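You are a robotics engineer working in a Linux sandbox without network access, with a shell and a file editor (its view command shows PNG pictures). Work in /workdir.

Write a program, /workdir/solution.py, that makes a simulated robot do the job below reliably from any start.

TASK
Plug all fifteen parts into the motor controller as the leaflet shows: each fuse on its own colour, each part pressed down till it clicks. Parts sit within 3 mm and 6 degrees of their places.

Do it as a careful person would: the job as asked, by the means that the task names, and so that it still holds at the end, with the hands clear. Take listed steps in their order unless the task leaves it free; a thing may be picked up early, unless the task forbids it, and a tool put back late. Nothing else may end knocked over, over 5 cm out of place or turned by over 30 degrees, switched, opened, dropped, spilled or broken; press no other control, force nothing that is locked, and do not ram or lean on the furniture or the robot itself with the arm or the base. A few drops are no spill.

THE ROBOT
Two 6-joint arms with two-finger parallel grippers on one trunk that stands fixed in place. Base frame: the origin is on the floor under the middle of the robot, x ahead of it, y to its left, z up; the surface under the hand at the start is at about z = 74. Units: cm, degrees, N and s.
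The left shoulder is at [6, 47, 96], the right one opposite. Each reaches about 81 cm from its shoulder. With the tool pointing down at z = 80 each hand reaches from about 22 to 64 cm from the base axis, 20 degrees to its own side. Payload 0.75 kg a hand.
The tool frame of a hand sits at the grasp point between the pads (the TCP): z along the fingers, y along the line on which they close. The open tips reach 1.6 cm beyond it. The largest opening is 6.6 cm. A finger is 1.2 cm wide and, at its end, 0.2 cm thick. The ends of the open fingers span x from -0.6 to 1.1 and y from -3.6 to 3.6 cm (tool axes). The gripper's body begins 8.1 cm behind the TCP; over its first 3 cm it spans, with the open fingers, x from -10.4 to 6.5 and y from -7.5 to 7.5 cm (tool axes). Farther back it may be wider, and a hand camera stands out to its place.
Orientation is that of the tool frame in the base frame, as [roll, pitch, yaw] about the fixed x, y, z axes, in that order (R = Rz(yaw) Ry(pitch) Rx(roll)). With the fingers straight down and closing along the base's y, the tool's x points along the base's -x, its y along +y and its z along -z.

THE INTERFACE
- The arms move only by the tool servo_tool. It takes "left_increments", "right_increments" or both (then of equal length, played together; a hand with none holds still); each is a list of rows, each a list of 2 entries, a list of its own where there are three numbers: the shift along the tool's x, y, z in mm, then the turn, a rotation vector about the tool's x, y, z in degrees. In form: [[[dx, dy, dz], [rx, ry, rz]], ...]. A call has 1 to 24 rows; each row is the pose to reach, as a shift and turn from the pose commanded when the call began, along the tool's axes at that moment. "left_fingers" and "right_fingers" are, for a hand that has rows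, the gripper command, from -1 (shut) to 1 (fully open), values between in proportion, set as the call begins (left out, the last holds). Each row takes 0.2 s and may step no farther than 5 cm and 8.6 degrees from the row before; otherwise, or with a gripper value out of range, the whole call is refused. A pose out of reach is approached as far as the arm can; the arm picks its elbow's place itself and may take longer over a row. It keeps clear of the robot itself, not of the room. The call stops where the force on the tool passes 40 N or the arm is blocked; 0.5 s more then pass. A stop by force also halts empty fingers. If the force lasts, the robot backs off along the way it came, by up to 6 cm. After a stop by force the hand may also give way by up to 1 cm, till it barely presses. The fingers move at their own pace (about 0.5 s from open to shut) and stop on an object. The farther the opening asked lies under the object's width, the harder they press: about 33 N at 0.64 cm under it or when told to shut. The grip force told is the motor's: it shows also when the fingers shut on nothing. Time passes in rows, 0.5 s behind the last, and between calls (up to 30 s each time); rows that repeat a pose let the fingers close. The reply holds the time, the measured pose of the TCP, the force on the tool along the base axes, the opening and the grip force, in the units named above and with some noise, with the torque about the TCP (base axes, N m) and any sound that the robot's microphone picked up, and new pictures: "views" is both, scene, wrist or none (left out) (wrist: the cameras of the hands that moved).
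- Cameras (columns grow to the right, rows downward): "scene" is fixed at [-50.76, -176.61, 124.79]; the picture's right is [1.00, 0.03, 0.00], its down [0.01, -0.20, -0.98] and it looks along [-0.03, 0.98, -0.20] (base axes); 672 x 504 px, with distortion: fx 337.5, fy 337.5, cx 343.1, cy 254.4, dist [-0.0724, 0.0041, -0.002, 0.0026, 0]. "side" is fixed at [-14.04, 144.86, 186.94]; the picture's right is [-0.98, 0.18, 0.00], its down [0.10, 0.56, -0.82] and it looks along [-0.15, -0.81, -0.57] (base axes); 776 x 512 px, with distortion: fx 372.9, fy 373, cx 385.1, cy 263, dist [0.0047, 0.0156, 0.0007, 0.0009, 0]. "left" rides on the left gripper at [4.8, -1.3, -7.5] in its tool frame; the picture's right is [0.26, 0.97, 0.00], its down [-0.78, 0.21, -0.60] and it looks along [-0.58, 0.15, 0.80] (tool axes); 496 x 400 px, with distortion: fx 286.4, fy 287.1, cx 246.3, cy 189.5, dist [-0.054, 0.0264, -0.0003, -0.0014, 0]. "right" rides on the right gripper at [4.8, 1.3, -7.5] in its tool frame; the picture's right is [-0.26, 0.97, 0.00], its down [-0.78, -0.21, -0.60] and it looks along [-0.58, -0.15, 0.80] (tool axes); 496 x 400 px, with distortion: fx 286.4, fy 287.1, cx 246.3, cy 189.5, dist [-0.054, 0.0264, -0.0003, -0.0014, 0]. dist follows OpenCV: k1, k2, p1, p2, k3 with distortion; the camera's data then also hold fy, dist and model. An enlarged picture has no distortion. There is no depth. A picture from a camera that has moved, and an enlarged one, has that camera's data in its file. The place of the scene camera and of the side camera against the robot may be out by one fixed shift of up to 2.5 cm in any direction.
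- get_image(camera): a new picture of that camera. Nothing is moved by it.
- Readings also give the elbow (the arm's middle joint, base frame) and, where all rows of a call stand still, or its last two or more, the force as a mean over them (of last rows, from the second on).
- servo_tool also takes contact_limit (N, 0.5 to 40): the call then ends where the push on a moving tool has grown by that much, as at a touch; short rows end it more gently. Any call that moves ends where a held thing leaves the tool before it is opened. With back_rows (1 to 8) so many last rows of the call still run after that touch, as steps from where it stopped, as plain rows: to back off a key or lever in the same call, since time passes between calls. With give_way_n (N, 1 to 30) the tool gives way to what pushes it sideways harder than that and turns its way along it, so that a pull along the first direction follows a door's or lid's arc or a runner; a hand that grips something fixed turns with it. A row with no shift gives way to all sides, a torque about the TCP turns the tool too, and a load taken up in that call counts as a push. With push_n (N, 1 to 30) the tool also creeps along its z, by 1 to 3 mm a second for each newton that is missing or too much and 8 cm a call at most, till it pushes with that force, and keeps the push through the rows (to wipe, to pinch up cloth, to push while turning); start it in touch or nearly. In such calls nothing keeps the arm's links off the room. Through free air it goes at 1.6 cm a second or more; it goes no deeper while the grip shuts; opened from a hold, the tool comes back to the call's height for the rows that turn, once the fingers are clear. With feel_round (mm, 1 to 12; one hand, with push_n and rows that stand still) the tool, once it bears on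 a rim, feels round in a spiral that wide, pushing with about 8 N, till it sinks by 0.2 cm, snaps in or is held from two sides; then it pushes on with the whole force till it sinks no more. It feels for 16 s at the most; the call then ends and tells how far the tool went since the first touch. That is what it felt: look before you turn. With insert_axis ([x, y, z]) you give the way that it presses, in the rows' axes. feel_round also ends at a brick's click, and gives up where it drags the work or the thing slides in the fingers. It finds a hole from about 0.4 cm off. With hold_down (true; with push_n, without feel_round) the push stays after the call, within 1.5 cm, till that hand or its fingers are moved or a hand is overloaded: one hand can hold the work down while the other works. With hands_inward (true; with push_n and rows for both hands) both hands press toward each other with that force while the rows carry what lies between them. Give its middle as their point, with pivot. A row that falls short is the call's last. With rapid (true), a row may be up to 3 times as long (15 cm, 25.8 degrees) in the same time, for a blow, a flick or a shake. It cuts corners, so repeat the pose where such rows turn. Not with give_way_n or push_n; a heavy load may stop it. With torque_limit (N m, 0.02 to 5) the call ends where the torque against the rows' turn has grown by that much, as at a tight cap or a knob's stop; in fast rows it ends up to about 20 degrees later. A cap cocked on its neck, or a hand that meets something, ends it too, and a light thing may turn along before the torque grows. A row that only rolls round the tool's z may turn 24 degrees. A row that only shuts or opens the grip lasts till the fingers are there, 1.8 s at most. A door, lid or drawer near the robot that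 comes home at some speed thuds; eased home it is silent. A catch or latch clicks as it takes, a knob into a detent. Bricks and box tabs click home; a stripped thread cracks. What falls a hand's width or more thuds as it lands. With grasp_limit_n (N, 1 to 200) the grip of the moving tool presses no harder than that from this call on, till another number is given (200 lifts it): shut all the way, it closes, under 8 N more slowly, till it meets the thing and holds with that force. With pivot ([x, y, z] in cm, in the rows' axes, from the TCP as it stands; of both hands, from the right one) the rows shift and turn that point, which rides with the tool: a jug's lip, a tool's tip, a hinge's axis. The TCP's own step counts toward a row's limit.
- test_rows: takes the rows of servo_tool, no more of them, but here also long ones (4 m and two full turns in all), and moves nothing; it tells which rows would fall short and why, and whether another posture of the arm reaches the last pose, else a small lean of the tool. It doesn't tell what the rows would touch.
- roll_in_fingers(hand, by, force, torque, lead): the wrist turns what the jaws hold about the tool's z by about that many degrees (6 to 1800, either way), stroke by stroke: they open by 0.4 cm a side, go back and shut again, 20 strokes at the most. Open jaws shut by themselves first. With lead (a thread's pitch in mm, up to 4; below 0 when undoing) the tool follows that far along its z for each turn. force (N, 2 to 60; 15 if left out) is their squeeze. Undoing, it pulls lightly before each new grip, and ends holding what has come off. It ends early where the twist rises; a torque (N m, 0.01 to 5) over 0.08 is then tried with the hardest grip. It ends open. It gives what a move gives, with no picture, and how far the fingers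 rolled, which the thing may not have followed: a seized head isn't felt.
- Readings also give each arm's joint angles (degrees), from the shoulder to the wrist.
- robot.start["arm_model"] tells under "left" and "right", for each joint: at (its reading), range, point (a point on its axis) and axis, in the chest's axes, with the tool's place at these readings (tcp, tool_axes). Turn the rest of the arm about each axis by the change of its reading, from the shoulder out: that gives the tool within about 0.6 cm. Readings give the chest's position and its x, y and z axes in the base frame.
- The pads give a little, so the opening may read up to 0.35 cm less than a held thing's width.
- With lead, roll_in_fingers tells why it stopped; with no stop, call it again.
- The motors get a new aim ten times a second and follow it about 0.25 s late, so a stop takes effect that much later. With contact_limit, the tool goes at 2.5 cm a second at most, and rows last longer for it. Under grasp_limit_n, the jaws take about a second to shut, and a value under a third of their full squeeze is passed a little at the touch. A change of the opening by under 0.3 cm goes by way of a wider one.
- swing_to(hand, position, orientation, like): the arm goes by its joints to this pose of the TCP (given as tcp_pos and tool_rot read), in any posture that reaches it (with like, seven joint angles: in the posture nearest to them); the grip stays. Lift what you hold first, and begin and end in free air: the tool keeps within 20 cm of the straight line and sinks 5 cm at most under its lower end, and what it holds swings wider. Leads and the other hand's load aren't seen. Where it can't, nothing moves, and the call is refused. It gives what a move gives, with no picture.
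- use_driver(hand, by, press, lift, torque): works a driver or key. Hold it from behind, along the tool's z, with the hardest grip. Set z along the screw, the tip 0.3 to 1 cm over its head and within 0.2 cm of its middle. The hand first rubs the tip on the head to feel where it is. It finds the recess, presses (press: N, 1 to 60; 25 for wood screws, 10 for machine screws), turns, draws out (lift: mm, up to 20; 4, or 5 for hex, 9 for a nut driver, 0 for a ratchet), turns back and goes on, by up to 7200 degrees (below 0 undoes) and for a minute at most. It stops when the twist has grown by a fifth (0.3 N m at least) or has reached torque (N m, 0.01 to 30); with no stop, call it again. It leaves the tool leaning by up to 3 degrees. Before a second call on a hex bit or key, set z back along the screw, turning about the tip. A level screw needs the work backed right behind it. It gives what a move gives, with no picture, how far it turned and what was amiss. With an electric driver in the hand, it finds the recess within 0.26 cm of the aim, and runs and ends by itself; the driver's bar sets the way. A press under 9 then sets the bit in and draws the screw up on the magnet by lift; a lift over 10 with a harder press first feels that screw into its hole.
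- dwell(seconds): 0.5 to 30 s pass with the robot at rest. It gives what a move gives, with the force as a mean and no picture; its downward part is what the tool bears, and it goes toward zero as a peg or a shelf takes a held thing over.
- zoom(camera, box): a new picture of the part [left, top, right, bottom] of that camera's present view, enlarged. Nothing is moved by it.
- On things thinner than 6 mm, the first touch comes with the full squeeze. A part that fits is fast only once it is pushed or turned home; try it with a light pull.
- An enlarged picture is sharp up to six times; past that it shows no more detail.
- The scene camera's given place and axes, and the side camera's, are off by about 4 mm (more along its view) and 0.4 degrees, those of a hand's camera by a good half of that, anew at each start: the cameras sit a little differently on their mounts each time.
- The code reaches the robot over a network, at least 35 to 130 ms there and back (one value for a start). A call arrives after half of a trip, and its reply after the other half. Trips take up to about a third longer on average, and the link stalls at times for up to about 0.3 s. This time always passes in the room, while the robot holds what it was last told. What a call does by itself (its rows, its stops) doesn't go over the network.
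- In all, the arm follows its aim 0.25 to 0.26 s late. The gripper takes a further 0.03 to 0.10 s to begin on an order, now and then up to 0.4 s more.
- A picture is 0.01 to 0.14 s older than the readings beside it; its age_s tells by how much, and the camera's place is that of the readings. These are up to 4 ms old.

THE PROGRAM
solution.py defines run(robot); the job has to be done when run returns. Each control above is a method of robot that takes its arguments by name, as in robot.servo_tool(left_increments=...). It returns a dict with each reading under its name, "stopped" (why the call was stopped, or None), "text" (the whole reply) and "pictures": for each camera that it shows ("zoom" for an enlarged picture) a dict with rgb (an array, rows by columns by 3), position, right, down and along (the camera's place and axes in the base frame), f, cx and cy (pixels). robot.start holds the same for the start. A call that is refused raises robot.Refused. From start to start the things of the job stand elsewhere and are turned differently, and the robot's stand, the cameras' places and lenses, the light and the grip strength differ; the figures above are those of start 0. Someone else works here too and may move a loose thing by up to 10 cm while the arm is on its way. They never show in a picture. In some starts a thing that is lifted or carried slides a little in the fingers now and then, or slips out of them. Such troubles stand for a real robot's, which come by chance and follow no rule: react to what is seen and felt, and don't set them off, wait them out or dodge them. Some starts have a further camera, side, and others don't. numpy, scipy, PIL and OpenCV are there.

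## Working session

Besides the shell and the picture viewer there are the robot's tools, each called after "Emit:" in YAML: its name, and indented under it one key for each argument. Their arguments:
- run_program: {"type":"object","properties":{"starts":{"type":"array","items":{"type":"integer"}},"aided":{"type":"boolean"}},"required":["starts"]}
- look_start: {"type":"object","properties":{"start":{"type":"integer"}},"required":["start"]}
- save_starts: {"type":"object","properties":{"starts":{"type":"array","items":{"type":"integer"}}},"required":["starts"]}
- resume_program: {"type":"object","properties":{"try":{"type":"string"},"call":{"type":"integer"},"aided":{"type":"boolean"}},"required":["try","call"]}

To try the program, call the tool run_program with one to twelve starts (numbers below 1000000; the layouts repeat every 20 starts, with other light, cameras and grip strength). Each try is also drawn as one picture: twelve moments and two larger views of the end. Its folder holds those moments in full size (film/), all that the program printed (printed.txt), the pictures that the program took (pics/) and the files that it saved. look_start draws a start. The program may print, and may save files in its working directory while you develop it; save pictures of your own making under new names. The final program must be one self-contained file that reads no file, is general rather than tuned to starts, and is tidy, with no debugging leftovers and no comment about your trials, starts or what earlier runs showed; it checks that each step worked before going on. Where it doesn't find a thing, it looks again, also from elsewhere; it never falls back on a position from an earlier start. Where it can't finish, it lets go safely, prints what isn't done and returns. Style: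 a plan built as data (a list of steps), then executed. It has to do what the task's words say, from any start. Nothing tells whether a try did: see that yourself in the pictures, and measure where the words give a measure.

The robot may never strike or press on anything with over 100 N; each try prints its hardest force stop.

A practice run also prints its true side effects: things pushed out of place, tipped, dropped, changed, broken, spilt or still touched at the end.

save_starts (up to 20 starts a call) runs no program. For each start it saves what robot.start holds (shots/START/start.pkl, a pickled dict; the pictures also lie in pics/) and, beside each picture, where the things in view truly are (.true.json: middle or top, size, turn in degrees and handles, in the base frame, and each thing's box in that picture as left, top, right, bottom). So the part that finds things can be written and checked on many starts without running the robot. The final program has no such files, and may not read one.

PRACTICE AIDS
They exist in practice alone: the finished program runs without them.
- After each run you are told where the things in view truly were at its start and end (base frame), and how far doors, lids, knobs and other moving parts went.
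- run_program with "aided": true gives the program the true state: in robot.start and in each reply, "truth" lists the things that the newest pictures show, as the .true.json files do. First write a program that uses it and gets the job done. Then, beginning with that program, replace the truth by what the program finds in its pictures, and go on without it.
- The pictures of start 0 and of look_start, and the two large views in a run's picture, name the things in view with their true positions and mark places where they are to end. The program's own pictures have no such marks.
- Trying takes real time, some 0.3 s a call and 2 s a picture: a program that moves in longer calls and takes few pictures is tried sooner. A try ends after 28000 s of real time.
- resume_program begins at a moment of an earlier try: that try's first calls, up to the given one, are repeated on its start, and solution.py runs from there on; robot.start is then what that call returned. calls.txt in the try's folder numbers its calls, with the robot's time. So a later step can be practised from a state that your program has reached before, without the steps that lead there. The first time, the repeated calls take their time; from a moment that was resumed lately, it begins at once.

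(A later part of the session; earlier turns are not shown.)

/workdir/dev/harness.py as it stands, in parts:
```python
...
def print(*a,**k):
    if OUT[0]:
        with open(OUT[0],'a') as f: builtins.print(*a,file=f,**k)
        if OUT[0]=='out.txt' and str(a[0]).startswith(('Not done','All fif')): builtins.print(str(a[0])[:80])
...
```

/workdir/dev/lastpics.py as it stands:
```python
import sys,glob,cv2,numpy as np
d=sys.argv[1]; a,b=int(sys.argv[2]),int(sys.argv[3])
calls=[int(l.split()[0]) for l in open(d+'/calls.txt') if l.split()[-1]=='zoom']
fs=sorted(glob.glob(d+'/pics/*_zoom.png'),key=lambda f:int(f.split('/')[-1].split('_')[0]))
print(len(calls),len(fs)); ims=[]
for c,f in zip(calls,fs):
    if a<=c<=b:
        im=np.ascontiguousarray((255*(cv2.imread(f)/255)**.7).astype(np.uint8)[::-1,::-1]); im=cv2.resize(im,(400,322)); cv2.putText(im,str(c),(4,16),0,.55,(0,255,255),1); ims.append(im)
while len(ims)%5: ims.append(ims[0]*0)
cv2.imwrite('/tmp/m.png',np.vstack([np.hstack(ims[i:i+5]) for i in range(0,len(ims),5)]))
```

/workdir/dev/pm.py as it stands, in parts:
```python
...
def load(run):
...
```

View /tmp/m.png

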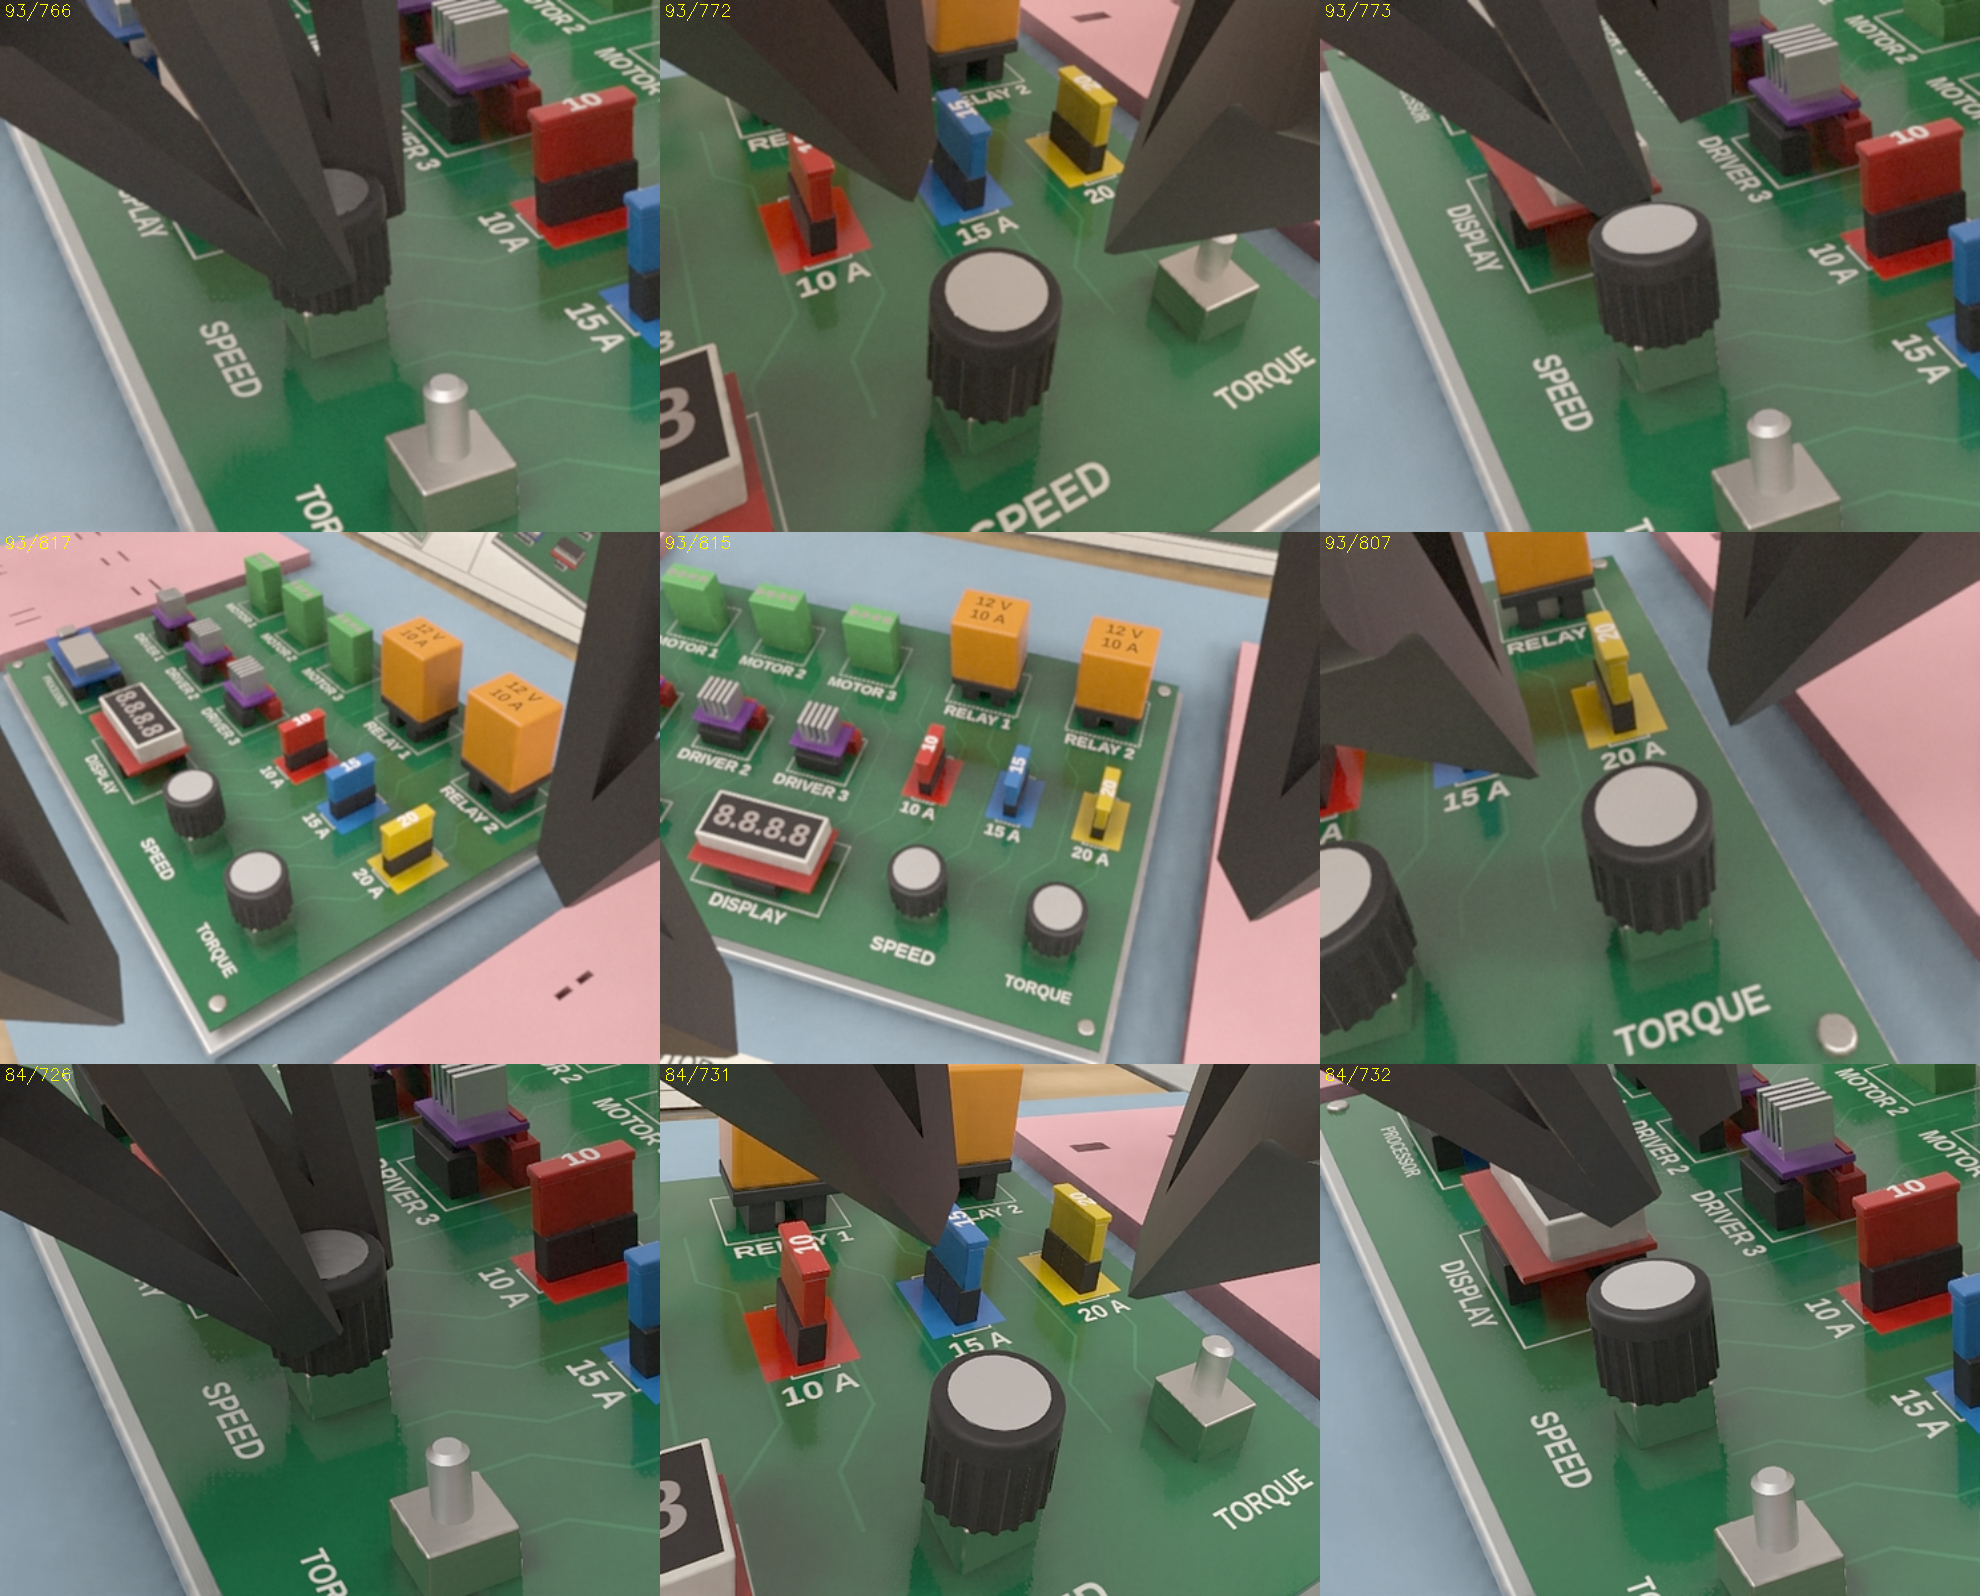

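```bash
cd /workdir && cp solution.py /tmp/solution_048.py && cat > solution.py <<'E'
def run(robot):
    r = robot.get_image(camera="left")
    for t in r.get("truth") or []:
        if "knob" in t["name"]:
            print({k: t[k] for k in t if k in ("name", "centre", "yaw")})
E
cat src/e_world.py | sed -n 1,335p
```

```text
# ---------------------------------------------------------------------------
# What is known of the bench
# ---------------------------------------------------------------------------

BOARD_ABOVE_FLOOR = 76.4
SEATED_WITHIN, UPRIGHT_WITHIN = 0.25, 5
SEARCH_AREA = -7, 0, 54, 72
ON_SURFACE = spread((0.4, 0.4, 0.02), (0.3, 0.3, 6))
FALLEN = spread(0.4, 12)
IN_FOAM = spread((0.4, 0.4, 0.02), (0.3, 0.3, 0.4))


@dataclass(eq=False)
class Part:
    """A part that has been seen. It has no pose while it is held, and a socket and a seat once it sticks in."""
    kind: Kind
    pose: np.ndarray
    strayed: bool = False
    socket: Socket = None
    seat: np.ndarray = None
    clicked: bool = False
    settlings: int = 0

    def sits(self):
        """Whether the part looks home. A lean that stays after setting it upright is more likely an error of sight."""
        way = difference(self.seat, self.pose)
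        return length(way[:3]) < SEATED_WITHIN and length(way[3:]) < (UPRIGHT_WITHIN + min(self.settlings, 3)) * DEG

    def middle(self):
        return apply(self.pose, self.kind.middle)


@dataclass
class Sighting:
    """A part's pose as fitted to pictures: how well its edges match, and how ill its colours."""
    pose: np.ndarray
    edges: float = 0.0
    misfit: float = UNLIKE

    @property
    def merit(self):
        return self.edges - self.misfit / UNLIKE


def rectangles(view, mask, z, size):
    """Poses of the level patches in a mask that may be rectangles of a size, the likeliest first."""
    mask = cv2.morphologyEx(mask.astype(np.uint8), cv2.MORPH_OPEN, np.ones((3, 3)))
    mask = cv2.morphologyEx(mask, cv2.MORPH_CLOSE, np.ones((5, 5)))
    found = []
    for outline in cv2.findContours(mask, cv2.RETR_EXTERNAL, cv2.CHAIN_APPROX_SIMPLE)[0]:
        middle, sides, angle = cv2.minAreaRect(view.on_level(outline[:, 0], z)[:, :2].astype(np.float32))
        for sides, yaw in ((sides, angle), (sides[::-1], angle + 90)):
            misfit = np.abs(np.divide(sides, size) - 1).max()
            if misfit < 0.3:
                found.append((misfit, shift(*middle) @ turn("z", (yaw + 90) % 180 - 90)))
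    return [frame for _, frame in sorted(found, key=lambda entry: entry[0])]


def hues(view):
    """The shares of red, green and blue at each pixel."""
    rgb = view.smooth + 8
    return np.moveaxis(rgb / rgb.sum(-1, keepdims=True), -1, 0)


def find_mount(hand, view):
    """Correct the camera's place on the hand by the outline of the fingers."""
    scene = hand.fingers() + [(BACKDROP, view.camera)]
    fit = align([(view, scene)], [0, 1], view.camera, spread(0.15, 0.1), (24, 14, 5), 4)
    if fit.score > 0.4:
        view.camera = inverse(fit.motion) @ view.camera
        hand.mount = inverse(hand.tool()) @ view.camera


def find_board(view, z, moving, fixed, freedom):
    """The board's pose at about a height, or None. Some items move with the board, and some are fixed."""
    red, green, blue = hues(view)
    trials = [(0.55, None)]
    for frame in rectangles(view, green > np.maximum(red, blue) + 0.06, z, BOARD_SIZE)[:2]:
        for yaw in (0, 180):
            board = frame @ shift(z=z) @ turn("z", yaw)
            scene = [(shape, board @ place) for shape, place in moving] + fixed
            fit = align([(view, scene)], range(len(moving)), board, freedom, (24, 12, 6, 3), 3)
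            trials.append((fit.score, fit.motion @ board))
    return max(trials, key=lambda trial: trial[0])[1]


def first_calibration(hand, view):
    """Set up a hand's calibration from a view that was taken in the robot's frame. Tells whether the board shows."""
    board = find_board(view, BOARD_ABOVE_FLOOR, [(BOARD, np.eye(4)), (TRAY, np.eye(4))], hand.fingers(), spread(2, 4))
    if board is not None:
        seen = inverse(board) @ hand.tool()
        hand.calibration = Calibration(hand.chain, shift(*board[:2, 3], BOARD_ABOVE_FLOOR) @ turn("z", heading(board)))
        hand.calibration.update(hand.angles(), seen, spread(0.7, 0.9))
    return board is not None


def attitudes(kind):
    """Rotations about 22 degrees apart that cover all the ways in which a part can lie."""
    ups = []
    for up in unit(np.array([np.subtract(corner, 2) for corner in np.ndindex(5, 5, 5) if corner != (2, 2, 2)])):
        if all(apply(turn("z", twin), up) @ other < 0.98 for other in ups for twin in kind.twins):
            ups.append(up)
    tips = [pose(Rotation.align_vectors([UP], [up])[0].as_matrix()) for up in ups]
    return [turn("z", yaw) @ tip for tip in tips for yaw in np.arange(0, 360, 22.5)]


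def nearest_twin(kind, place, other):
    """Of the poses in which a part looks as it does at a place, the one that is least turned from another."""
    return min((place @ turn("z", twin) for twin in kind.twins), key=lambda each: length(difference(each, other)))


def unspun(kind, found, before):
    """A knob's turn about its own axis does not show, so it is taken to be as before."""
    return found @ turn("z", -heading(inverse(before) @ found)) if kind is KNOB else found


class ColourMatch:
    """How much better than the known scene each of a part's colours explains each pixel of a view."""

    def __init__(self, bench, kind, view):
        self.bench, self.kind, self.view = bench, kind, view
        items = bench.items()
        drawing = Drawing(view, items + view.foreground)
        seen, misfit = tones(view.smooth), drawing.misfit()
        strange = np.where(np.isnan(misfit), np.minimum(unlikeness(seen, tones(drawing.lit(GREY))), 5), misfit)
        in_sight = drawing.face < drawing.offsets[len(items)]
        colours = {colour for _, paint in kind.faces if paint for colour in paint}
        self.gains = {colour: np.float32(strange - unlikeness(seen, tones(drawing.lit(colour)))) * in_sight
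                      for colour in colours}

    def spots(self):
        """The places of the patches that have the part's own colour, the clearest first."""
        view = self.view
        evidence = np.maximum(np.maximum(*(self.gains[colour] for colour in self.kind.paint)) - 2, 0)
        evidence = cv2.morphologyEx(evidence, cv2.MORPH_OPEN, np.ones((3, 3)))
        size = 0.5 * self.kind.radius * view.f / length(view.on_level(view.centre, 0) - view.camera[:3, 3])
        evidence = cv2.GaussianBlur(evidence, (0, 0), size) - 2 * cv2.GaussianBlur(evidence, (0, 0), 3 * size)
        rows, columns = np.nonzero((evidence == cv2.dilate(evidence, np.ones((9, 9)))) & (evidence > 0.05))
        pixels = np.c_[columns, rows][np.argsort(-evidence[rows, columns])]
        spots = view.on_level(pixels, self.bench.surface(view.on_level(pixels, 0))[:, None] + 0.5)
        return spots[view.inside(pixels, 3) & within(spots, SEARCH_AREA)]

    def slide(self, guess):
        """Shift a pose along the level to where its colours fit best. Gives the gain and the pose."""
        view, middle = self.view, apply(guess, self.kind.middle)
        faces = Drawing(view, [(self.kind.shape, guess)]).face
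        left, top, width, height = cv2.boundingRect((faces >= 0).astype(np.uint8))
        if not width:
            return 0.0, guess
        faces = faces[top:top + height, left:left + width]
        lightness = self.kind.shape.lightness(guess)
        colours = [paint and paint[round(light)] for (_, paint), light in zip(self.kind.faces, lightness)] + [None]
        total = sum(cv2.matchTemplate(gain, np.float32([each == colour for each in colours])[faces], cv2.TM_CCORR)
                    for colour, gain in self.gains.items())
        _, best, _, corner = cv2.minMaxLoc(total)
        return best, shift(*(view.on_level(view.project(middle) + corner - [left, top], middle[2]) - middle)) @ guess


def slide_in_space(matches, guess):
    """Shift a pose to where its colours fit best in all the views of some matches. Gives the gain and the pose."""
    total, stiffness, pull = 1.0, np.zeros((3, 3)), np.zeros(3)
    for match in matches:
        gain, slid = match.slide(guess)
        ray = unit(apply(slid, match.kind.middle) - match.view.camera[:3, 3])
        across = max(gain, 0) * (np.eye(3) - np.outer(ray, ray))
        total, stiffness, pull = total + max(gain, 0), stiffness + across, pull + across @ (slid - guess)[:3, 3]
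    return total, shift(*np.linalg.solve(stiffness + 0.003 * total * np.eye(3), pull)) @ guess


class Bench:
    """The kit and its parts. The board can slide on the tray, so the hands go by one of them at a time."""

    def __init__(self, hands):
        self.hands, self.parts, self.last_poses = hands, [], {}
        self.tray = np.eye(4)
        self.landmark, self.calibrations = None, {}

    def go_by(self, landmark):
        """Take the board or the tray as the frame of all poses. Each hand has a calibration for either."""
        self.landmark = landmark
        for hand in self.hands:
            hand.calibration = self.calibrations.setdefault((hand, landmark), deepcopy(hand.calibration))

    def go_by_nearest(self, point):
        self.go_by(TRAY if np.any(np.abs(point[:2]) > [15, 14]) else BOARD)

    def follow_board(self, view):
        """Find the board afresh. If it has been moved, the frame of all poses goes along."""
        plugged = [(part.kind.shape, part.pose) for part in self.standing() if part.socket]
        board = find_board(view, 0, [(BOARD, np.eye(4))] + plugged, [(TRAY, self.tray)] + self.fingers(),
                           spread((2, 2, 0.2), (0.4, 0.4, 4)))
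        if board is None or (length(board[:2, 3]) < 0.6 and abs(heading(board)) < 2):
            return
        change = inverse(shift(*board[:2, 3]) @ turn("z", heading(board)))
        self.tray = change @ self.tray
        for part in self.standing():
            if not part.socket:
                part.pose = change @ part.pose
        for calibration in self.calibrations.values():
            calibration.reframe(change)
            calibration.loosen(0.3)

    def missing(self):
        """The kinds of the parts whose places are not known, the largest first."""
        kinds = [socket.kind for socket in SOCKETS.values()]
        for part in self.parts:
            kinds.remove(part.kind)
        return sorted(kinds, key=lambda kind: -kind.radius)

    def add_stray(self, kind, found):
        """Note a part that had to be sought. It may turn out to stick in a socket."""
        before = self.last_poses.get(kind, np.eye(4))
        found = unspun(kind, nearest_twin(kind, found, before), before)
        part = Part(kind, found, strayed=True)
        for socket in SOCKETS.values():
            if socket.kind is kind and not self.part_in(socket):
                seat = nearest_twin(kind, socket.seat, found)
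                way = difference(found, seat)
                if length(way[:2]) < 0.3 and way[2] < kind.depth - 0.3 and length(way[3:]) < 15 * DEG:
                    part.socket, part.seat = socket, seat
        self.parts.append(part)

    def forget(self, part):
        """Have a part sought anew, unless it has clicked."""
        if not part.clicked:
            self.last_poses[part.kind] = part.pose
            self.parts.remove(part)

    def part_in(self, socket):
        return next((part for part in self.parts if part.socket is socket), None)

    def standing(self, without=None):
        return [part for part in self.parts if part is not without and part.pose is not None]

    def items(self, without=None):
        parts = [(part.kind.shape, part.pose) for part in self.standing(without)]
        return [(BOARD, np.eye(4)), (TRAY, self.tray)] + parts

    def fingers(self):
        return [item for hand in self.hands for item in hand.fingers()]

    def surface(self, points):
        """The height of the board, a pad, the mat or the table under points."""
        height = np.full(np.shape(points)[:-1], TABLE_Z)
        for area, z in [(MAT, MAT_Z)] + [(pad, PAD_Z) for pad in PADS]:
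            height[within(apply(inverse(self.tray), points), area)] = z
        height[within(points, (0, 0, *BOARD_SIZE))] = 0
        return height

    def resting(self, kind, spot, attitude):
        """The pose of a part that lies in some attitude with its middle over a spot."""
        z = self.surface(spot) - apply(attitude, kind.shape.points)[:, 2].min()
        return shift(*(spot - apply(attitude, kind.middle))[:2], z) @ attitude

    def is_possible(self, kind, place):
        """Whether a part that is not yet known can be at a place: not inside the board, nor where its like stands."""
        points, middle = apply(place, kind.shape.points), apply(place, kind.middle)
        is_sunk = np.any(within(points, (0, 0, *np.subtract(BOARD_SIZE, 0.4))) & (points[:, 2] < -0.5))
        is_taken = any(length(part.middle() - middle) < 1.2 for part in self.standing() if part.kind is kind)
        return not (is_sunk or is_taken)

    def free_spot(self, part):
        """A level and free place near the middle of the board's front. A stray needs room to be turned over."""
        spots = [np.array([x, y, 0.0]) for x in range(-14 if part.strayed else -11, -23, -1) for y in range(-8, 9, 2)]
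        for spot in sorted(spots, key=length):
            is_level = np.ptp(self.surface(level(circle(*spot[:2], 5), 0))) == 0
            if is_level and all(length(other.middle() - spot) > 4.5 for other in self.standing(part)):
                return spot
        raise Trouble("there is no room beside the board")

    def gaps(self, points, without=None):
        """How far points are from the sockets, from the parts and from what lies under them."""
        gaps = points[:, 2] - self.surface(points)
        for shape, frame in [(socket.shape, np.eye(4)) for socket in SOCKETS.values()] + self.items(without)[2:]:
            local = apply(inverse(frame), points)
            gaps = np.minimum(gaps, np.maximum(shape.low - local, local - shape.high).max(1) - 0.1)
        return gaps

    def register(self, hand, view, reach=50):
        """Find from a view where the hand is, and teach its calibration. Tells whether the view fits."""
        angles = hand.angles()
        freedom = hand.calibration.predict(angles)
        tool = hand.tool()
        view.camera = tool @ hand.mount
        held = [(each.part.kind.shape, each.held()) for each in self.hands if each.part]
        scene = self.items() + self.fingers() + held
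        movers = [i for i, shape in enumerate((BOARD, TRAY)) if self.landmark in (None, shape)]
        fit = align([(view, scene)], movers, tool, freedom, (reach, 12, 4))
        if fit.score > 0.45:
            hand.calibration.update(angles, inverse(fit.motion) @ tool, np.linalg.inv(fit.information))
            view.camera = hand.tool() @ hand.mount
        view.foreground = self.fingers()
        return fit.score > 0.45 or fit.points < 60

    def sight(self, kind, guess, views, freedom, without=None, axes=None, reaches=(10, 4)):
        """Fit a part's pose to views, from a guess."""
        middle = apply(guess, kind.middle)
        crops = [view.around(middle, kind.radius + 1) for view in views]
        others = self.items(without)
        scenes = [(crop, [(kind.shape, guess)] + others + crop.foreground) for crop in crops if crop]
        if not scenes:
            return Sighting(guess)
        fit = align(scenes, [0], pose(axes, middle), freedom, reaches, 3)
        found = unspun(kind, fit.motion @ guess, guess)
        drawings = [Drawing(crop, [(kind.shape, found)] + items[1:]) for crop, items in scenes]
        misfits = np.concatenate([drawing.misfit()[drawing.mask(0)] for drawing in drawings])
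        misfits = misfits[~np.isnan(misfits)]
        return Sighting(found, fit.score, misfits.mean()) if len(misfits) > 25 else Sighting(guess)

    def guesses(self, kind, spot, views, anyhow):
        """Poses, each with its freedom, in which a part may be at a spot that the first view shows."""
        crops = [view.around(spot, 2 * kind.radius) for view in views]
        matches = [ColourMatch(self, kind, crop.shrunk(min(90 / max(crop.width, crop.height), 1)))
                   for crop in crops if crop]
        if self.surface(spot) == PAD_Z:
            yield matches[0].slide(pose(self.tray[:3, :3], (*spot[:2], PAD_Z - kind.in_foam)))[1], IN_FOAM
        if anyhow:
            slid = [slide_in_space(matches, self.resting(kind, spot, attitude)) for attitude in attitudes(kind)]
            for _, guess in sorted(slid, key=lambda entry: -entry[0])[:12]:
                yield guess, FALLEN

    def find(self, kind, views, anyhow=False):
        """The best sighting of a part that is not yet known: as packed in the foam, or lying anyhow."""
        best = Sighting(None)
        for views in (views, views[::-1]):
            for spot in ColourMatch(self, kind, views[0]).spots()[:3]:
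                for guess, freedom in self.guesses(kind, spot, views, anyhow):
                    sighting = self.sight(kind, guess, views, freedom)
                    if sighting.merit > best.merit and self.is_possible(kind, sighting.pose):
                        best = sighting
                if best.merit > 0.4:
                    return best
        return best
```

Emit:
resume_program:
  try: "048_start84"
  call: 709
  aided: true

```text
start 84: the program ran to its end; ended at 906 s after 1 calls; force stops 0; side effects: ctl knob0 is still touched; ctl knob0 does not stay where it was left; picture: runs/049_start84/film.png
truly, at the start (base frame, cm): processor module middle [49.0, -24.3, 76.1], turned -90.0 degrees; display module middle [63.0, 24.5, 76.2], turned -90.0 degrees; driver module middle [56.0, 26.9, 76.4], turned -90.0 degrees; driver module middle [56.0, 21.6, 76.4], turned -90.0 degrees; driver module middle [56.0, 16.3, 76.4], turned -90.0 degrees; terminal plug middle [63.0, -17.3, 76.5], turned -90.0 degrees; terminal plug middle [63.0, -22.6, 76.5], turned -90.0 degrees; terminal plug middle [63.0, -27.9, 76.5], turned -90.0 degrees; plug-in relay middle [49.0, 25.0, 77.3], turned -90.0 degrees; plug-in relay middle [49.0, 17.5, 77.3], turned -90.0 degrees; red fuse middle [56.0, -22.6, 76.2], turned -90.0 degrees; blue fuse middle [56.0, -27.9, 76.2], turned -90.0 degrees; yellow fuse middle [56.0, -17.3, 76.2], turned -90.0 degrees; encoder knob middle [63.0, 17.0, 76.8], turned -90.0 degrees; encoder knob middle [49.0, -17.3, 76.8], turned -90.0 degrees; cup carrier middle [52.5, 59.5, 76.9], turned -90.0 degrees
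truly, at the end (base frame, cm): display module middle [49.7, 0.3, 77.6], turned -89.0 degrees; driver module middle [54.8, 8.8, 77.7], turned -90.0 degrees; driver module middle [54.9, 4.6, 77.7], turned -89.0 degrees; driver module middle [54.9, 0.4, 77.7], turned -89.0 degrees; terminal plug middle [60.3, 0.5, 77.8], turned -89.0 degrees; terminal plug middle [60.3, 4.7, 77.8], turned -89.0 degrees; terminal plug middle [60.2, 8.9, 77.8], turned -90.0 degrees; plug-in relay middle [60.4, -4.7, 78.6], turned -89.0 degrees; plug-in relay middle [60.4, -9.9, 78.6], turned -89.0 degrees; red fuse middle [55.1, -4.0, 77.6], turned -89.0 degrees; blue fuse middle [55.2, -7.4, 77.6], turned -89.0 degrees; yellow fuse middle [55.2, -10.8, 77.6], turned -89.0 degrees; encoder knob middle [49.6, -5.4, 80.5], turned -63.0 degrees; encoder knob middle [49.0, -17.3, 76.8], turned -90.0 degrees; controller main board middle [54.7, -0.4, 76.7], turned -89.0 degrees; controller kit board middle [56.0, -0.5, 75.0], turned -90.0 degrees
{'name': 'encoder knob', 'centre': [49.6, -5.4, 80.5], 'yaw': -63.0}
{'name': 'encoder knob', 'centre': [49.0, -17.3, 76.8], 'yaw': -90.0}
```

```bash
cd /workdir && cp /tmp/solution_048.py solution.py && ls runs/048_start84/pics | tail -4 && cat > dev/camyaw.py <<'E'
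import sys,glob,json,numpy as np
for s,a,b in ((84,700,726),(93,728,750)):
    d=f'/workdir/runs/048_start{s}'
    calls=[int(l.split()[0]) for l in open(d+'/calls.txt') if l.split()[-1]=='zoom']
    fs=sorted(glob.glob(d+'/pics/*_zoom.png'),key=lambda f:int(f.split('/')[-1].split('_')[0]))
    for c,f in zip(calls,fs):
        if a<=c<=b:
            j=json.load(open(f[:-4]+'.json')); al=j['along']; r=j['right']
            print(s,c,np.round(j['position'],1),round(np.degrees(np.arctan2(al[1],al[0])),1),round(np.degrees(np.arctan2(r[1],r[0])),1))
E
python3 dev/camyaw.py
```

```text
830_zoom.json
830_zoom.png
832_zoom.json
832_zoom.png
84 700 [55.7 21.3 83.9] -35.5 56.2
84 702 [55.7 21.6 82.2] -35.8 56.1
84 710 [ 43.8 -26.6  91.3] 72.7 157.2
84 711 [42.  -1.2 85.2] -36.5 55.7
84 712 [ 43.8 -26.6  91.3] 72.7 157.2
84 714 [42.  -1.1 84.2] -36.6 55.5
84 715 [ 43.8 -26.5  91.4] 72.7 157.2
84 718 [42.  -1.1 83.2] -37.0 55.0
84 719 [ 43.9 -26.5  91.4] 72.7 157.2
84 721 [42. -1. 83.] -36.9 55.1
84 722 [ 43.9 -26.5  91.4] 72.7 157.2
84 725 [42.  -1.1 82.8] -36.6 55.5
84 726 [ 43.9 -26.5  91.4] 72.8 157.2
93 728 [56.1 21.8 84.1] -35.8 56.8
93 730 [55.9 21.8 82.4] -35.9 56.8
93 738 [ 43.  -26.7  91.1] 67.5 154.9
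93 739 [42.6 -1.1 85.5] -35.3 57.2
93 740 [ 43.  -26.7  91.1] 67.5 154.9
93 742 [42.9 -1.4 85.3] -34.9 57.7
93 743 [ 43.1 -26.6  91.1] 67.5 155.0
93 746 [43.  -1.3 84.4] -34.9 57.7
93 747 [ 43.1 -26.6  91.2] 67.5 155.0
93 749 [43.  -1.3 83.9] -34.9 57.7
93 750 [ 43.1 -26.6  91.2] 67.5 155.0
```

```bash
cd /workdir && for d in runs/0[34]*_start*; do f=$d/out.txt; [ -f $f ] || f=$d/printed.txt; n=$(grep -c "left the tool\|has left the fingers" $f); c=$(wc -l < $d/calls.txt); [ $n -gt 0 ] && echo "$d $c $n: $(grep "left the tool\|has left the fingers" $f | sed 's/.*plug a //; s/stopped in //; s/: the held.*//' | tr '\n' '|' | cut -c1-200)"; done; ls -d runs/04*_start* | sed 's/_start.*//' | sort | uniq -c
```

```text
runs/036_start25 666 6: terminal plug into MOTOR 3: the terminal plug has left the fingers|relay into RELAY 2: the relay has left the fingers|driver into DRIVER 2: the driver has left the fingers|yellow fuse into 20 A: the y
runs/036_start26 1317 6: terminal plug into MOTOR 1: the terminal plug has left the fingers|relay into RELAY 2: the relay has left the fingers|driver into DRIVER 1: the driver has left the fingers|yellow fuse into 20 A: the y
runs/036_start27 831 6: terminal plug into MOTOR 1: the terminal plug has left the fingers|relay into RELAY 1: the relay has left the fingers|driver into DRIVER 1: the driver has left the fingers|yellow fuse into 20 A: the y
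runs/036_start28 1472 6: terminal plug into MOTOR 3: the terminal plug has left the fingers|relay into RELAY 1: the relay has left the fingers|driver into DRIVER 1: the driver has left the fingers|yellow fuse into 20 A: the y
runs/042_start57 247 2:    # 69 servo_tool t 109.9 | row 15 (right hand)|terminal plug into MOTOR 3: row 15 (right hand)|
runs/043_start60 287 2:    # 197 servo_tool t 263.5 | row 1 (left hand)|display into DISPLAY: row 1 (left hand)|
runs/047_start124 562 4: terminal plug into MOTOR 2: the terminal plug has left the fingers|relay into RELAY 2: the relay has left the fingers|blue fuse into 15 A: the blue fuse has left the fingers|knob into SPEED: the knob 
runs/047_start43 501 4: terminal plug into MOTOR 2: the terminal plug has left the fingers|relay into RELAY 2: the relay has left the fingers|blue fuse into 15 A: the blue fuse has left the fingers|knob into SPEED: the knob 
runs/047_start45 525 4: terminal plug into MOTOR 2: the terminal plug has left the fingers|relay into RELAY 2: the relay has left the fingers|blue fuse into 15 A: the blue fuse has left the fingers|knob into SPEED: the knob 
runs/047_start52 590 4: terminal plug into MOTOR 2: the terminal plug has left the fingers|relay into RELAY 2: the relay has left the fingers|blue fuse into 15 A: the blue fuse has left the fingers|knob into SPEED: the knob 
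runs/047_start61 252 1: terminal plug into MOTOR 2: the terminal plug has left the fingers|
runs/047_start70 544 4: terminal plug into MOTOR 2: the terminal plug has left the fingers|relay into RELAY 2: the relay has left the fingers|blue fuse into 15 A: the blue fuse has left the fingers|knob into SPEED: the knob 
runs/048_start86 534 1: terminal plug into MOTOR 3: row 12 (left hand)|
      6 runs/040
     12 runs/041
      5 runs/042
      6 runs/043
     12 runs/044
     12 runs/045
      8 runs/046
      6 runs/047
     12 runs/048
      1 runs/049
```

View /workdir/runs/048_start86/film.png

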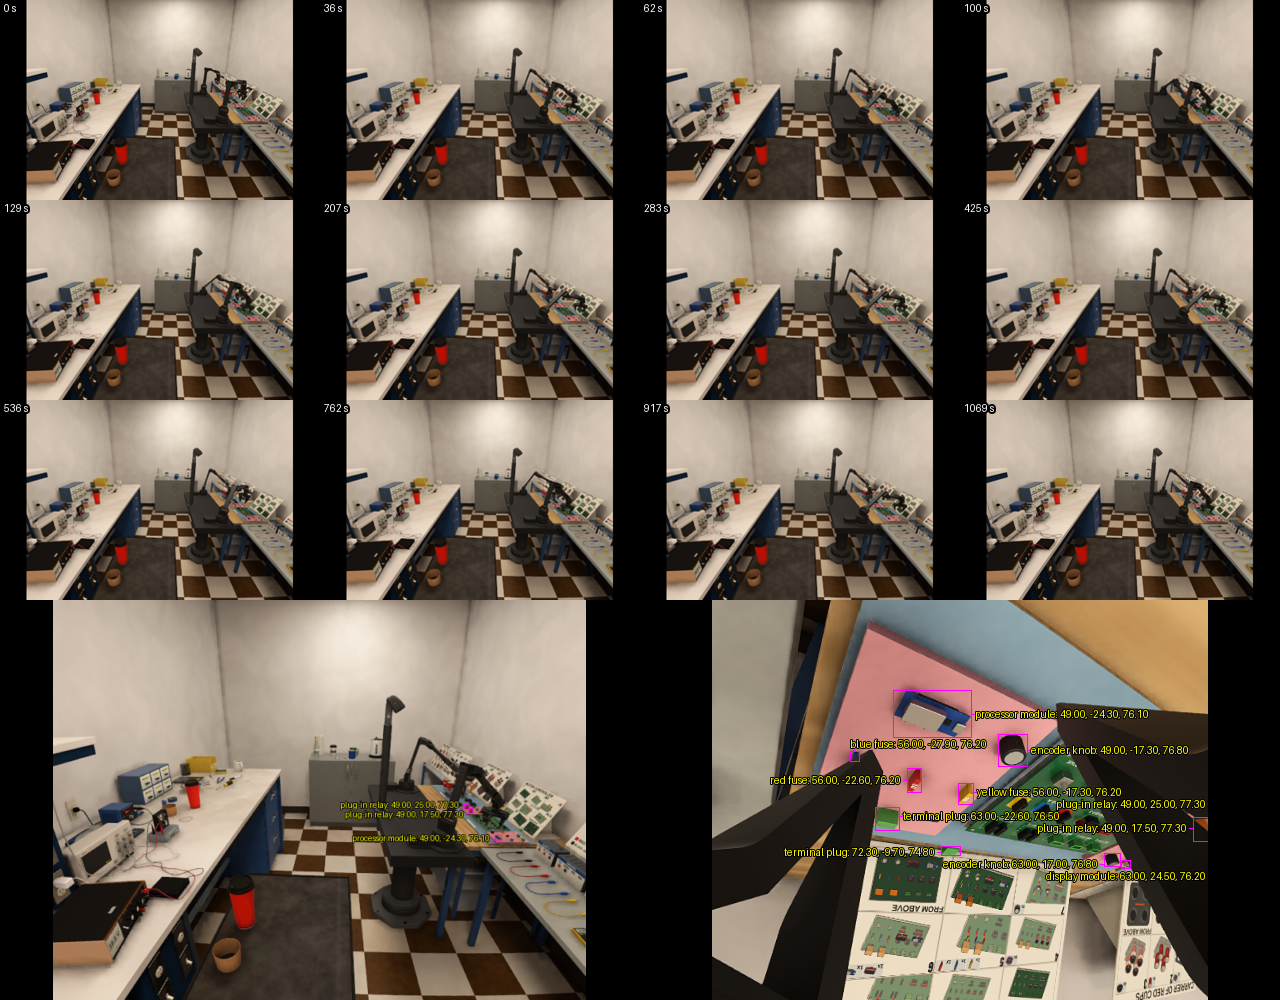

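```bash
cd /workdir && sed -n 36,110p runs/048_start86/calls.txt | tr '\n' ';' | sed 's/servo_tool/S/g; s/zoom/Z/g; s/ s / /g'; python3 dev/lastpics.py runs/048_start86 36 100
```

```text
36 61.2 Z;37 62.5 S;38 63.5 S;39 64.7 S;40 65.9 S;41 67.1 S;42 68.3 S;43 69.5 S;44 73.5 S;45 76.3 S;46 76.3 Z;47 76.5 Z;48 76.6 Z;49 78.1 S;50 78.1 Z;51 78.2 Z;52 79.9 S;53 80.9 S;54 82.1 S;55 83.0 S;56 84.0 S;57 85.3 S;58 85.4 Z;59 85.6 Z;60 94.3 S;61 99.7 S;62 99.8 Z;63 101.3 S;64 101.4 Z;65 102.5 S;66 103.7 S;67 104.9 S;68 106.1 S;69 107.2 S;70 110.1 S;71 111.0 S;72 113.2 S;73 114.8 S;74 117.0 S;75 117.8 swing_to;76 118.6 swing_to;77 120.0 S;78 123.0 S;79 123.1 Z;80 125.6 S;81 125.7 Z;82 128.6 S;83 128.7 Z;84 133.4 S;85 135.4 S;86 135.4 Z;87 135.6 Z;88 137.6 S;89 137.7 Z;90 137.8 Z;91 144.7 S;92 147.3 S;93 147.3 Z;94 150.4 S;95 150.5 Z;96 155.0 S;97 157.0 S;98 157.0 Z;99 157.2 Z;100 159.2 S;101 159.3 Z;102 159.4 Z;103 166.5 S;104 166.6 Z;105 168.8 S;106 168.8 Z;107 173.6 S;108 173.7 Z;109 173.8 Z;110 175.8 S;235 235
```

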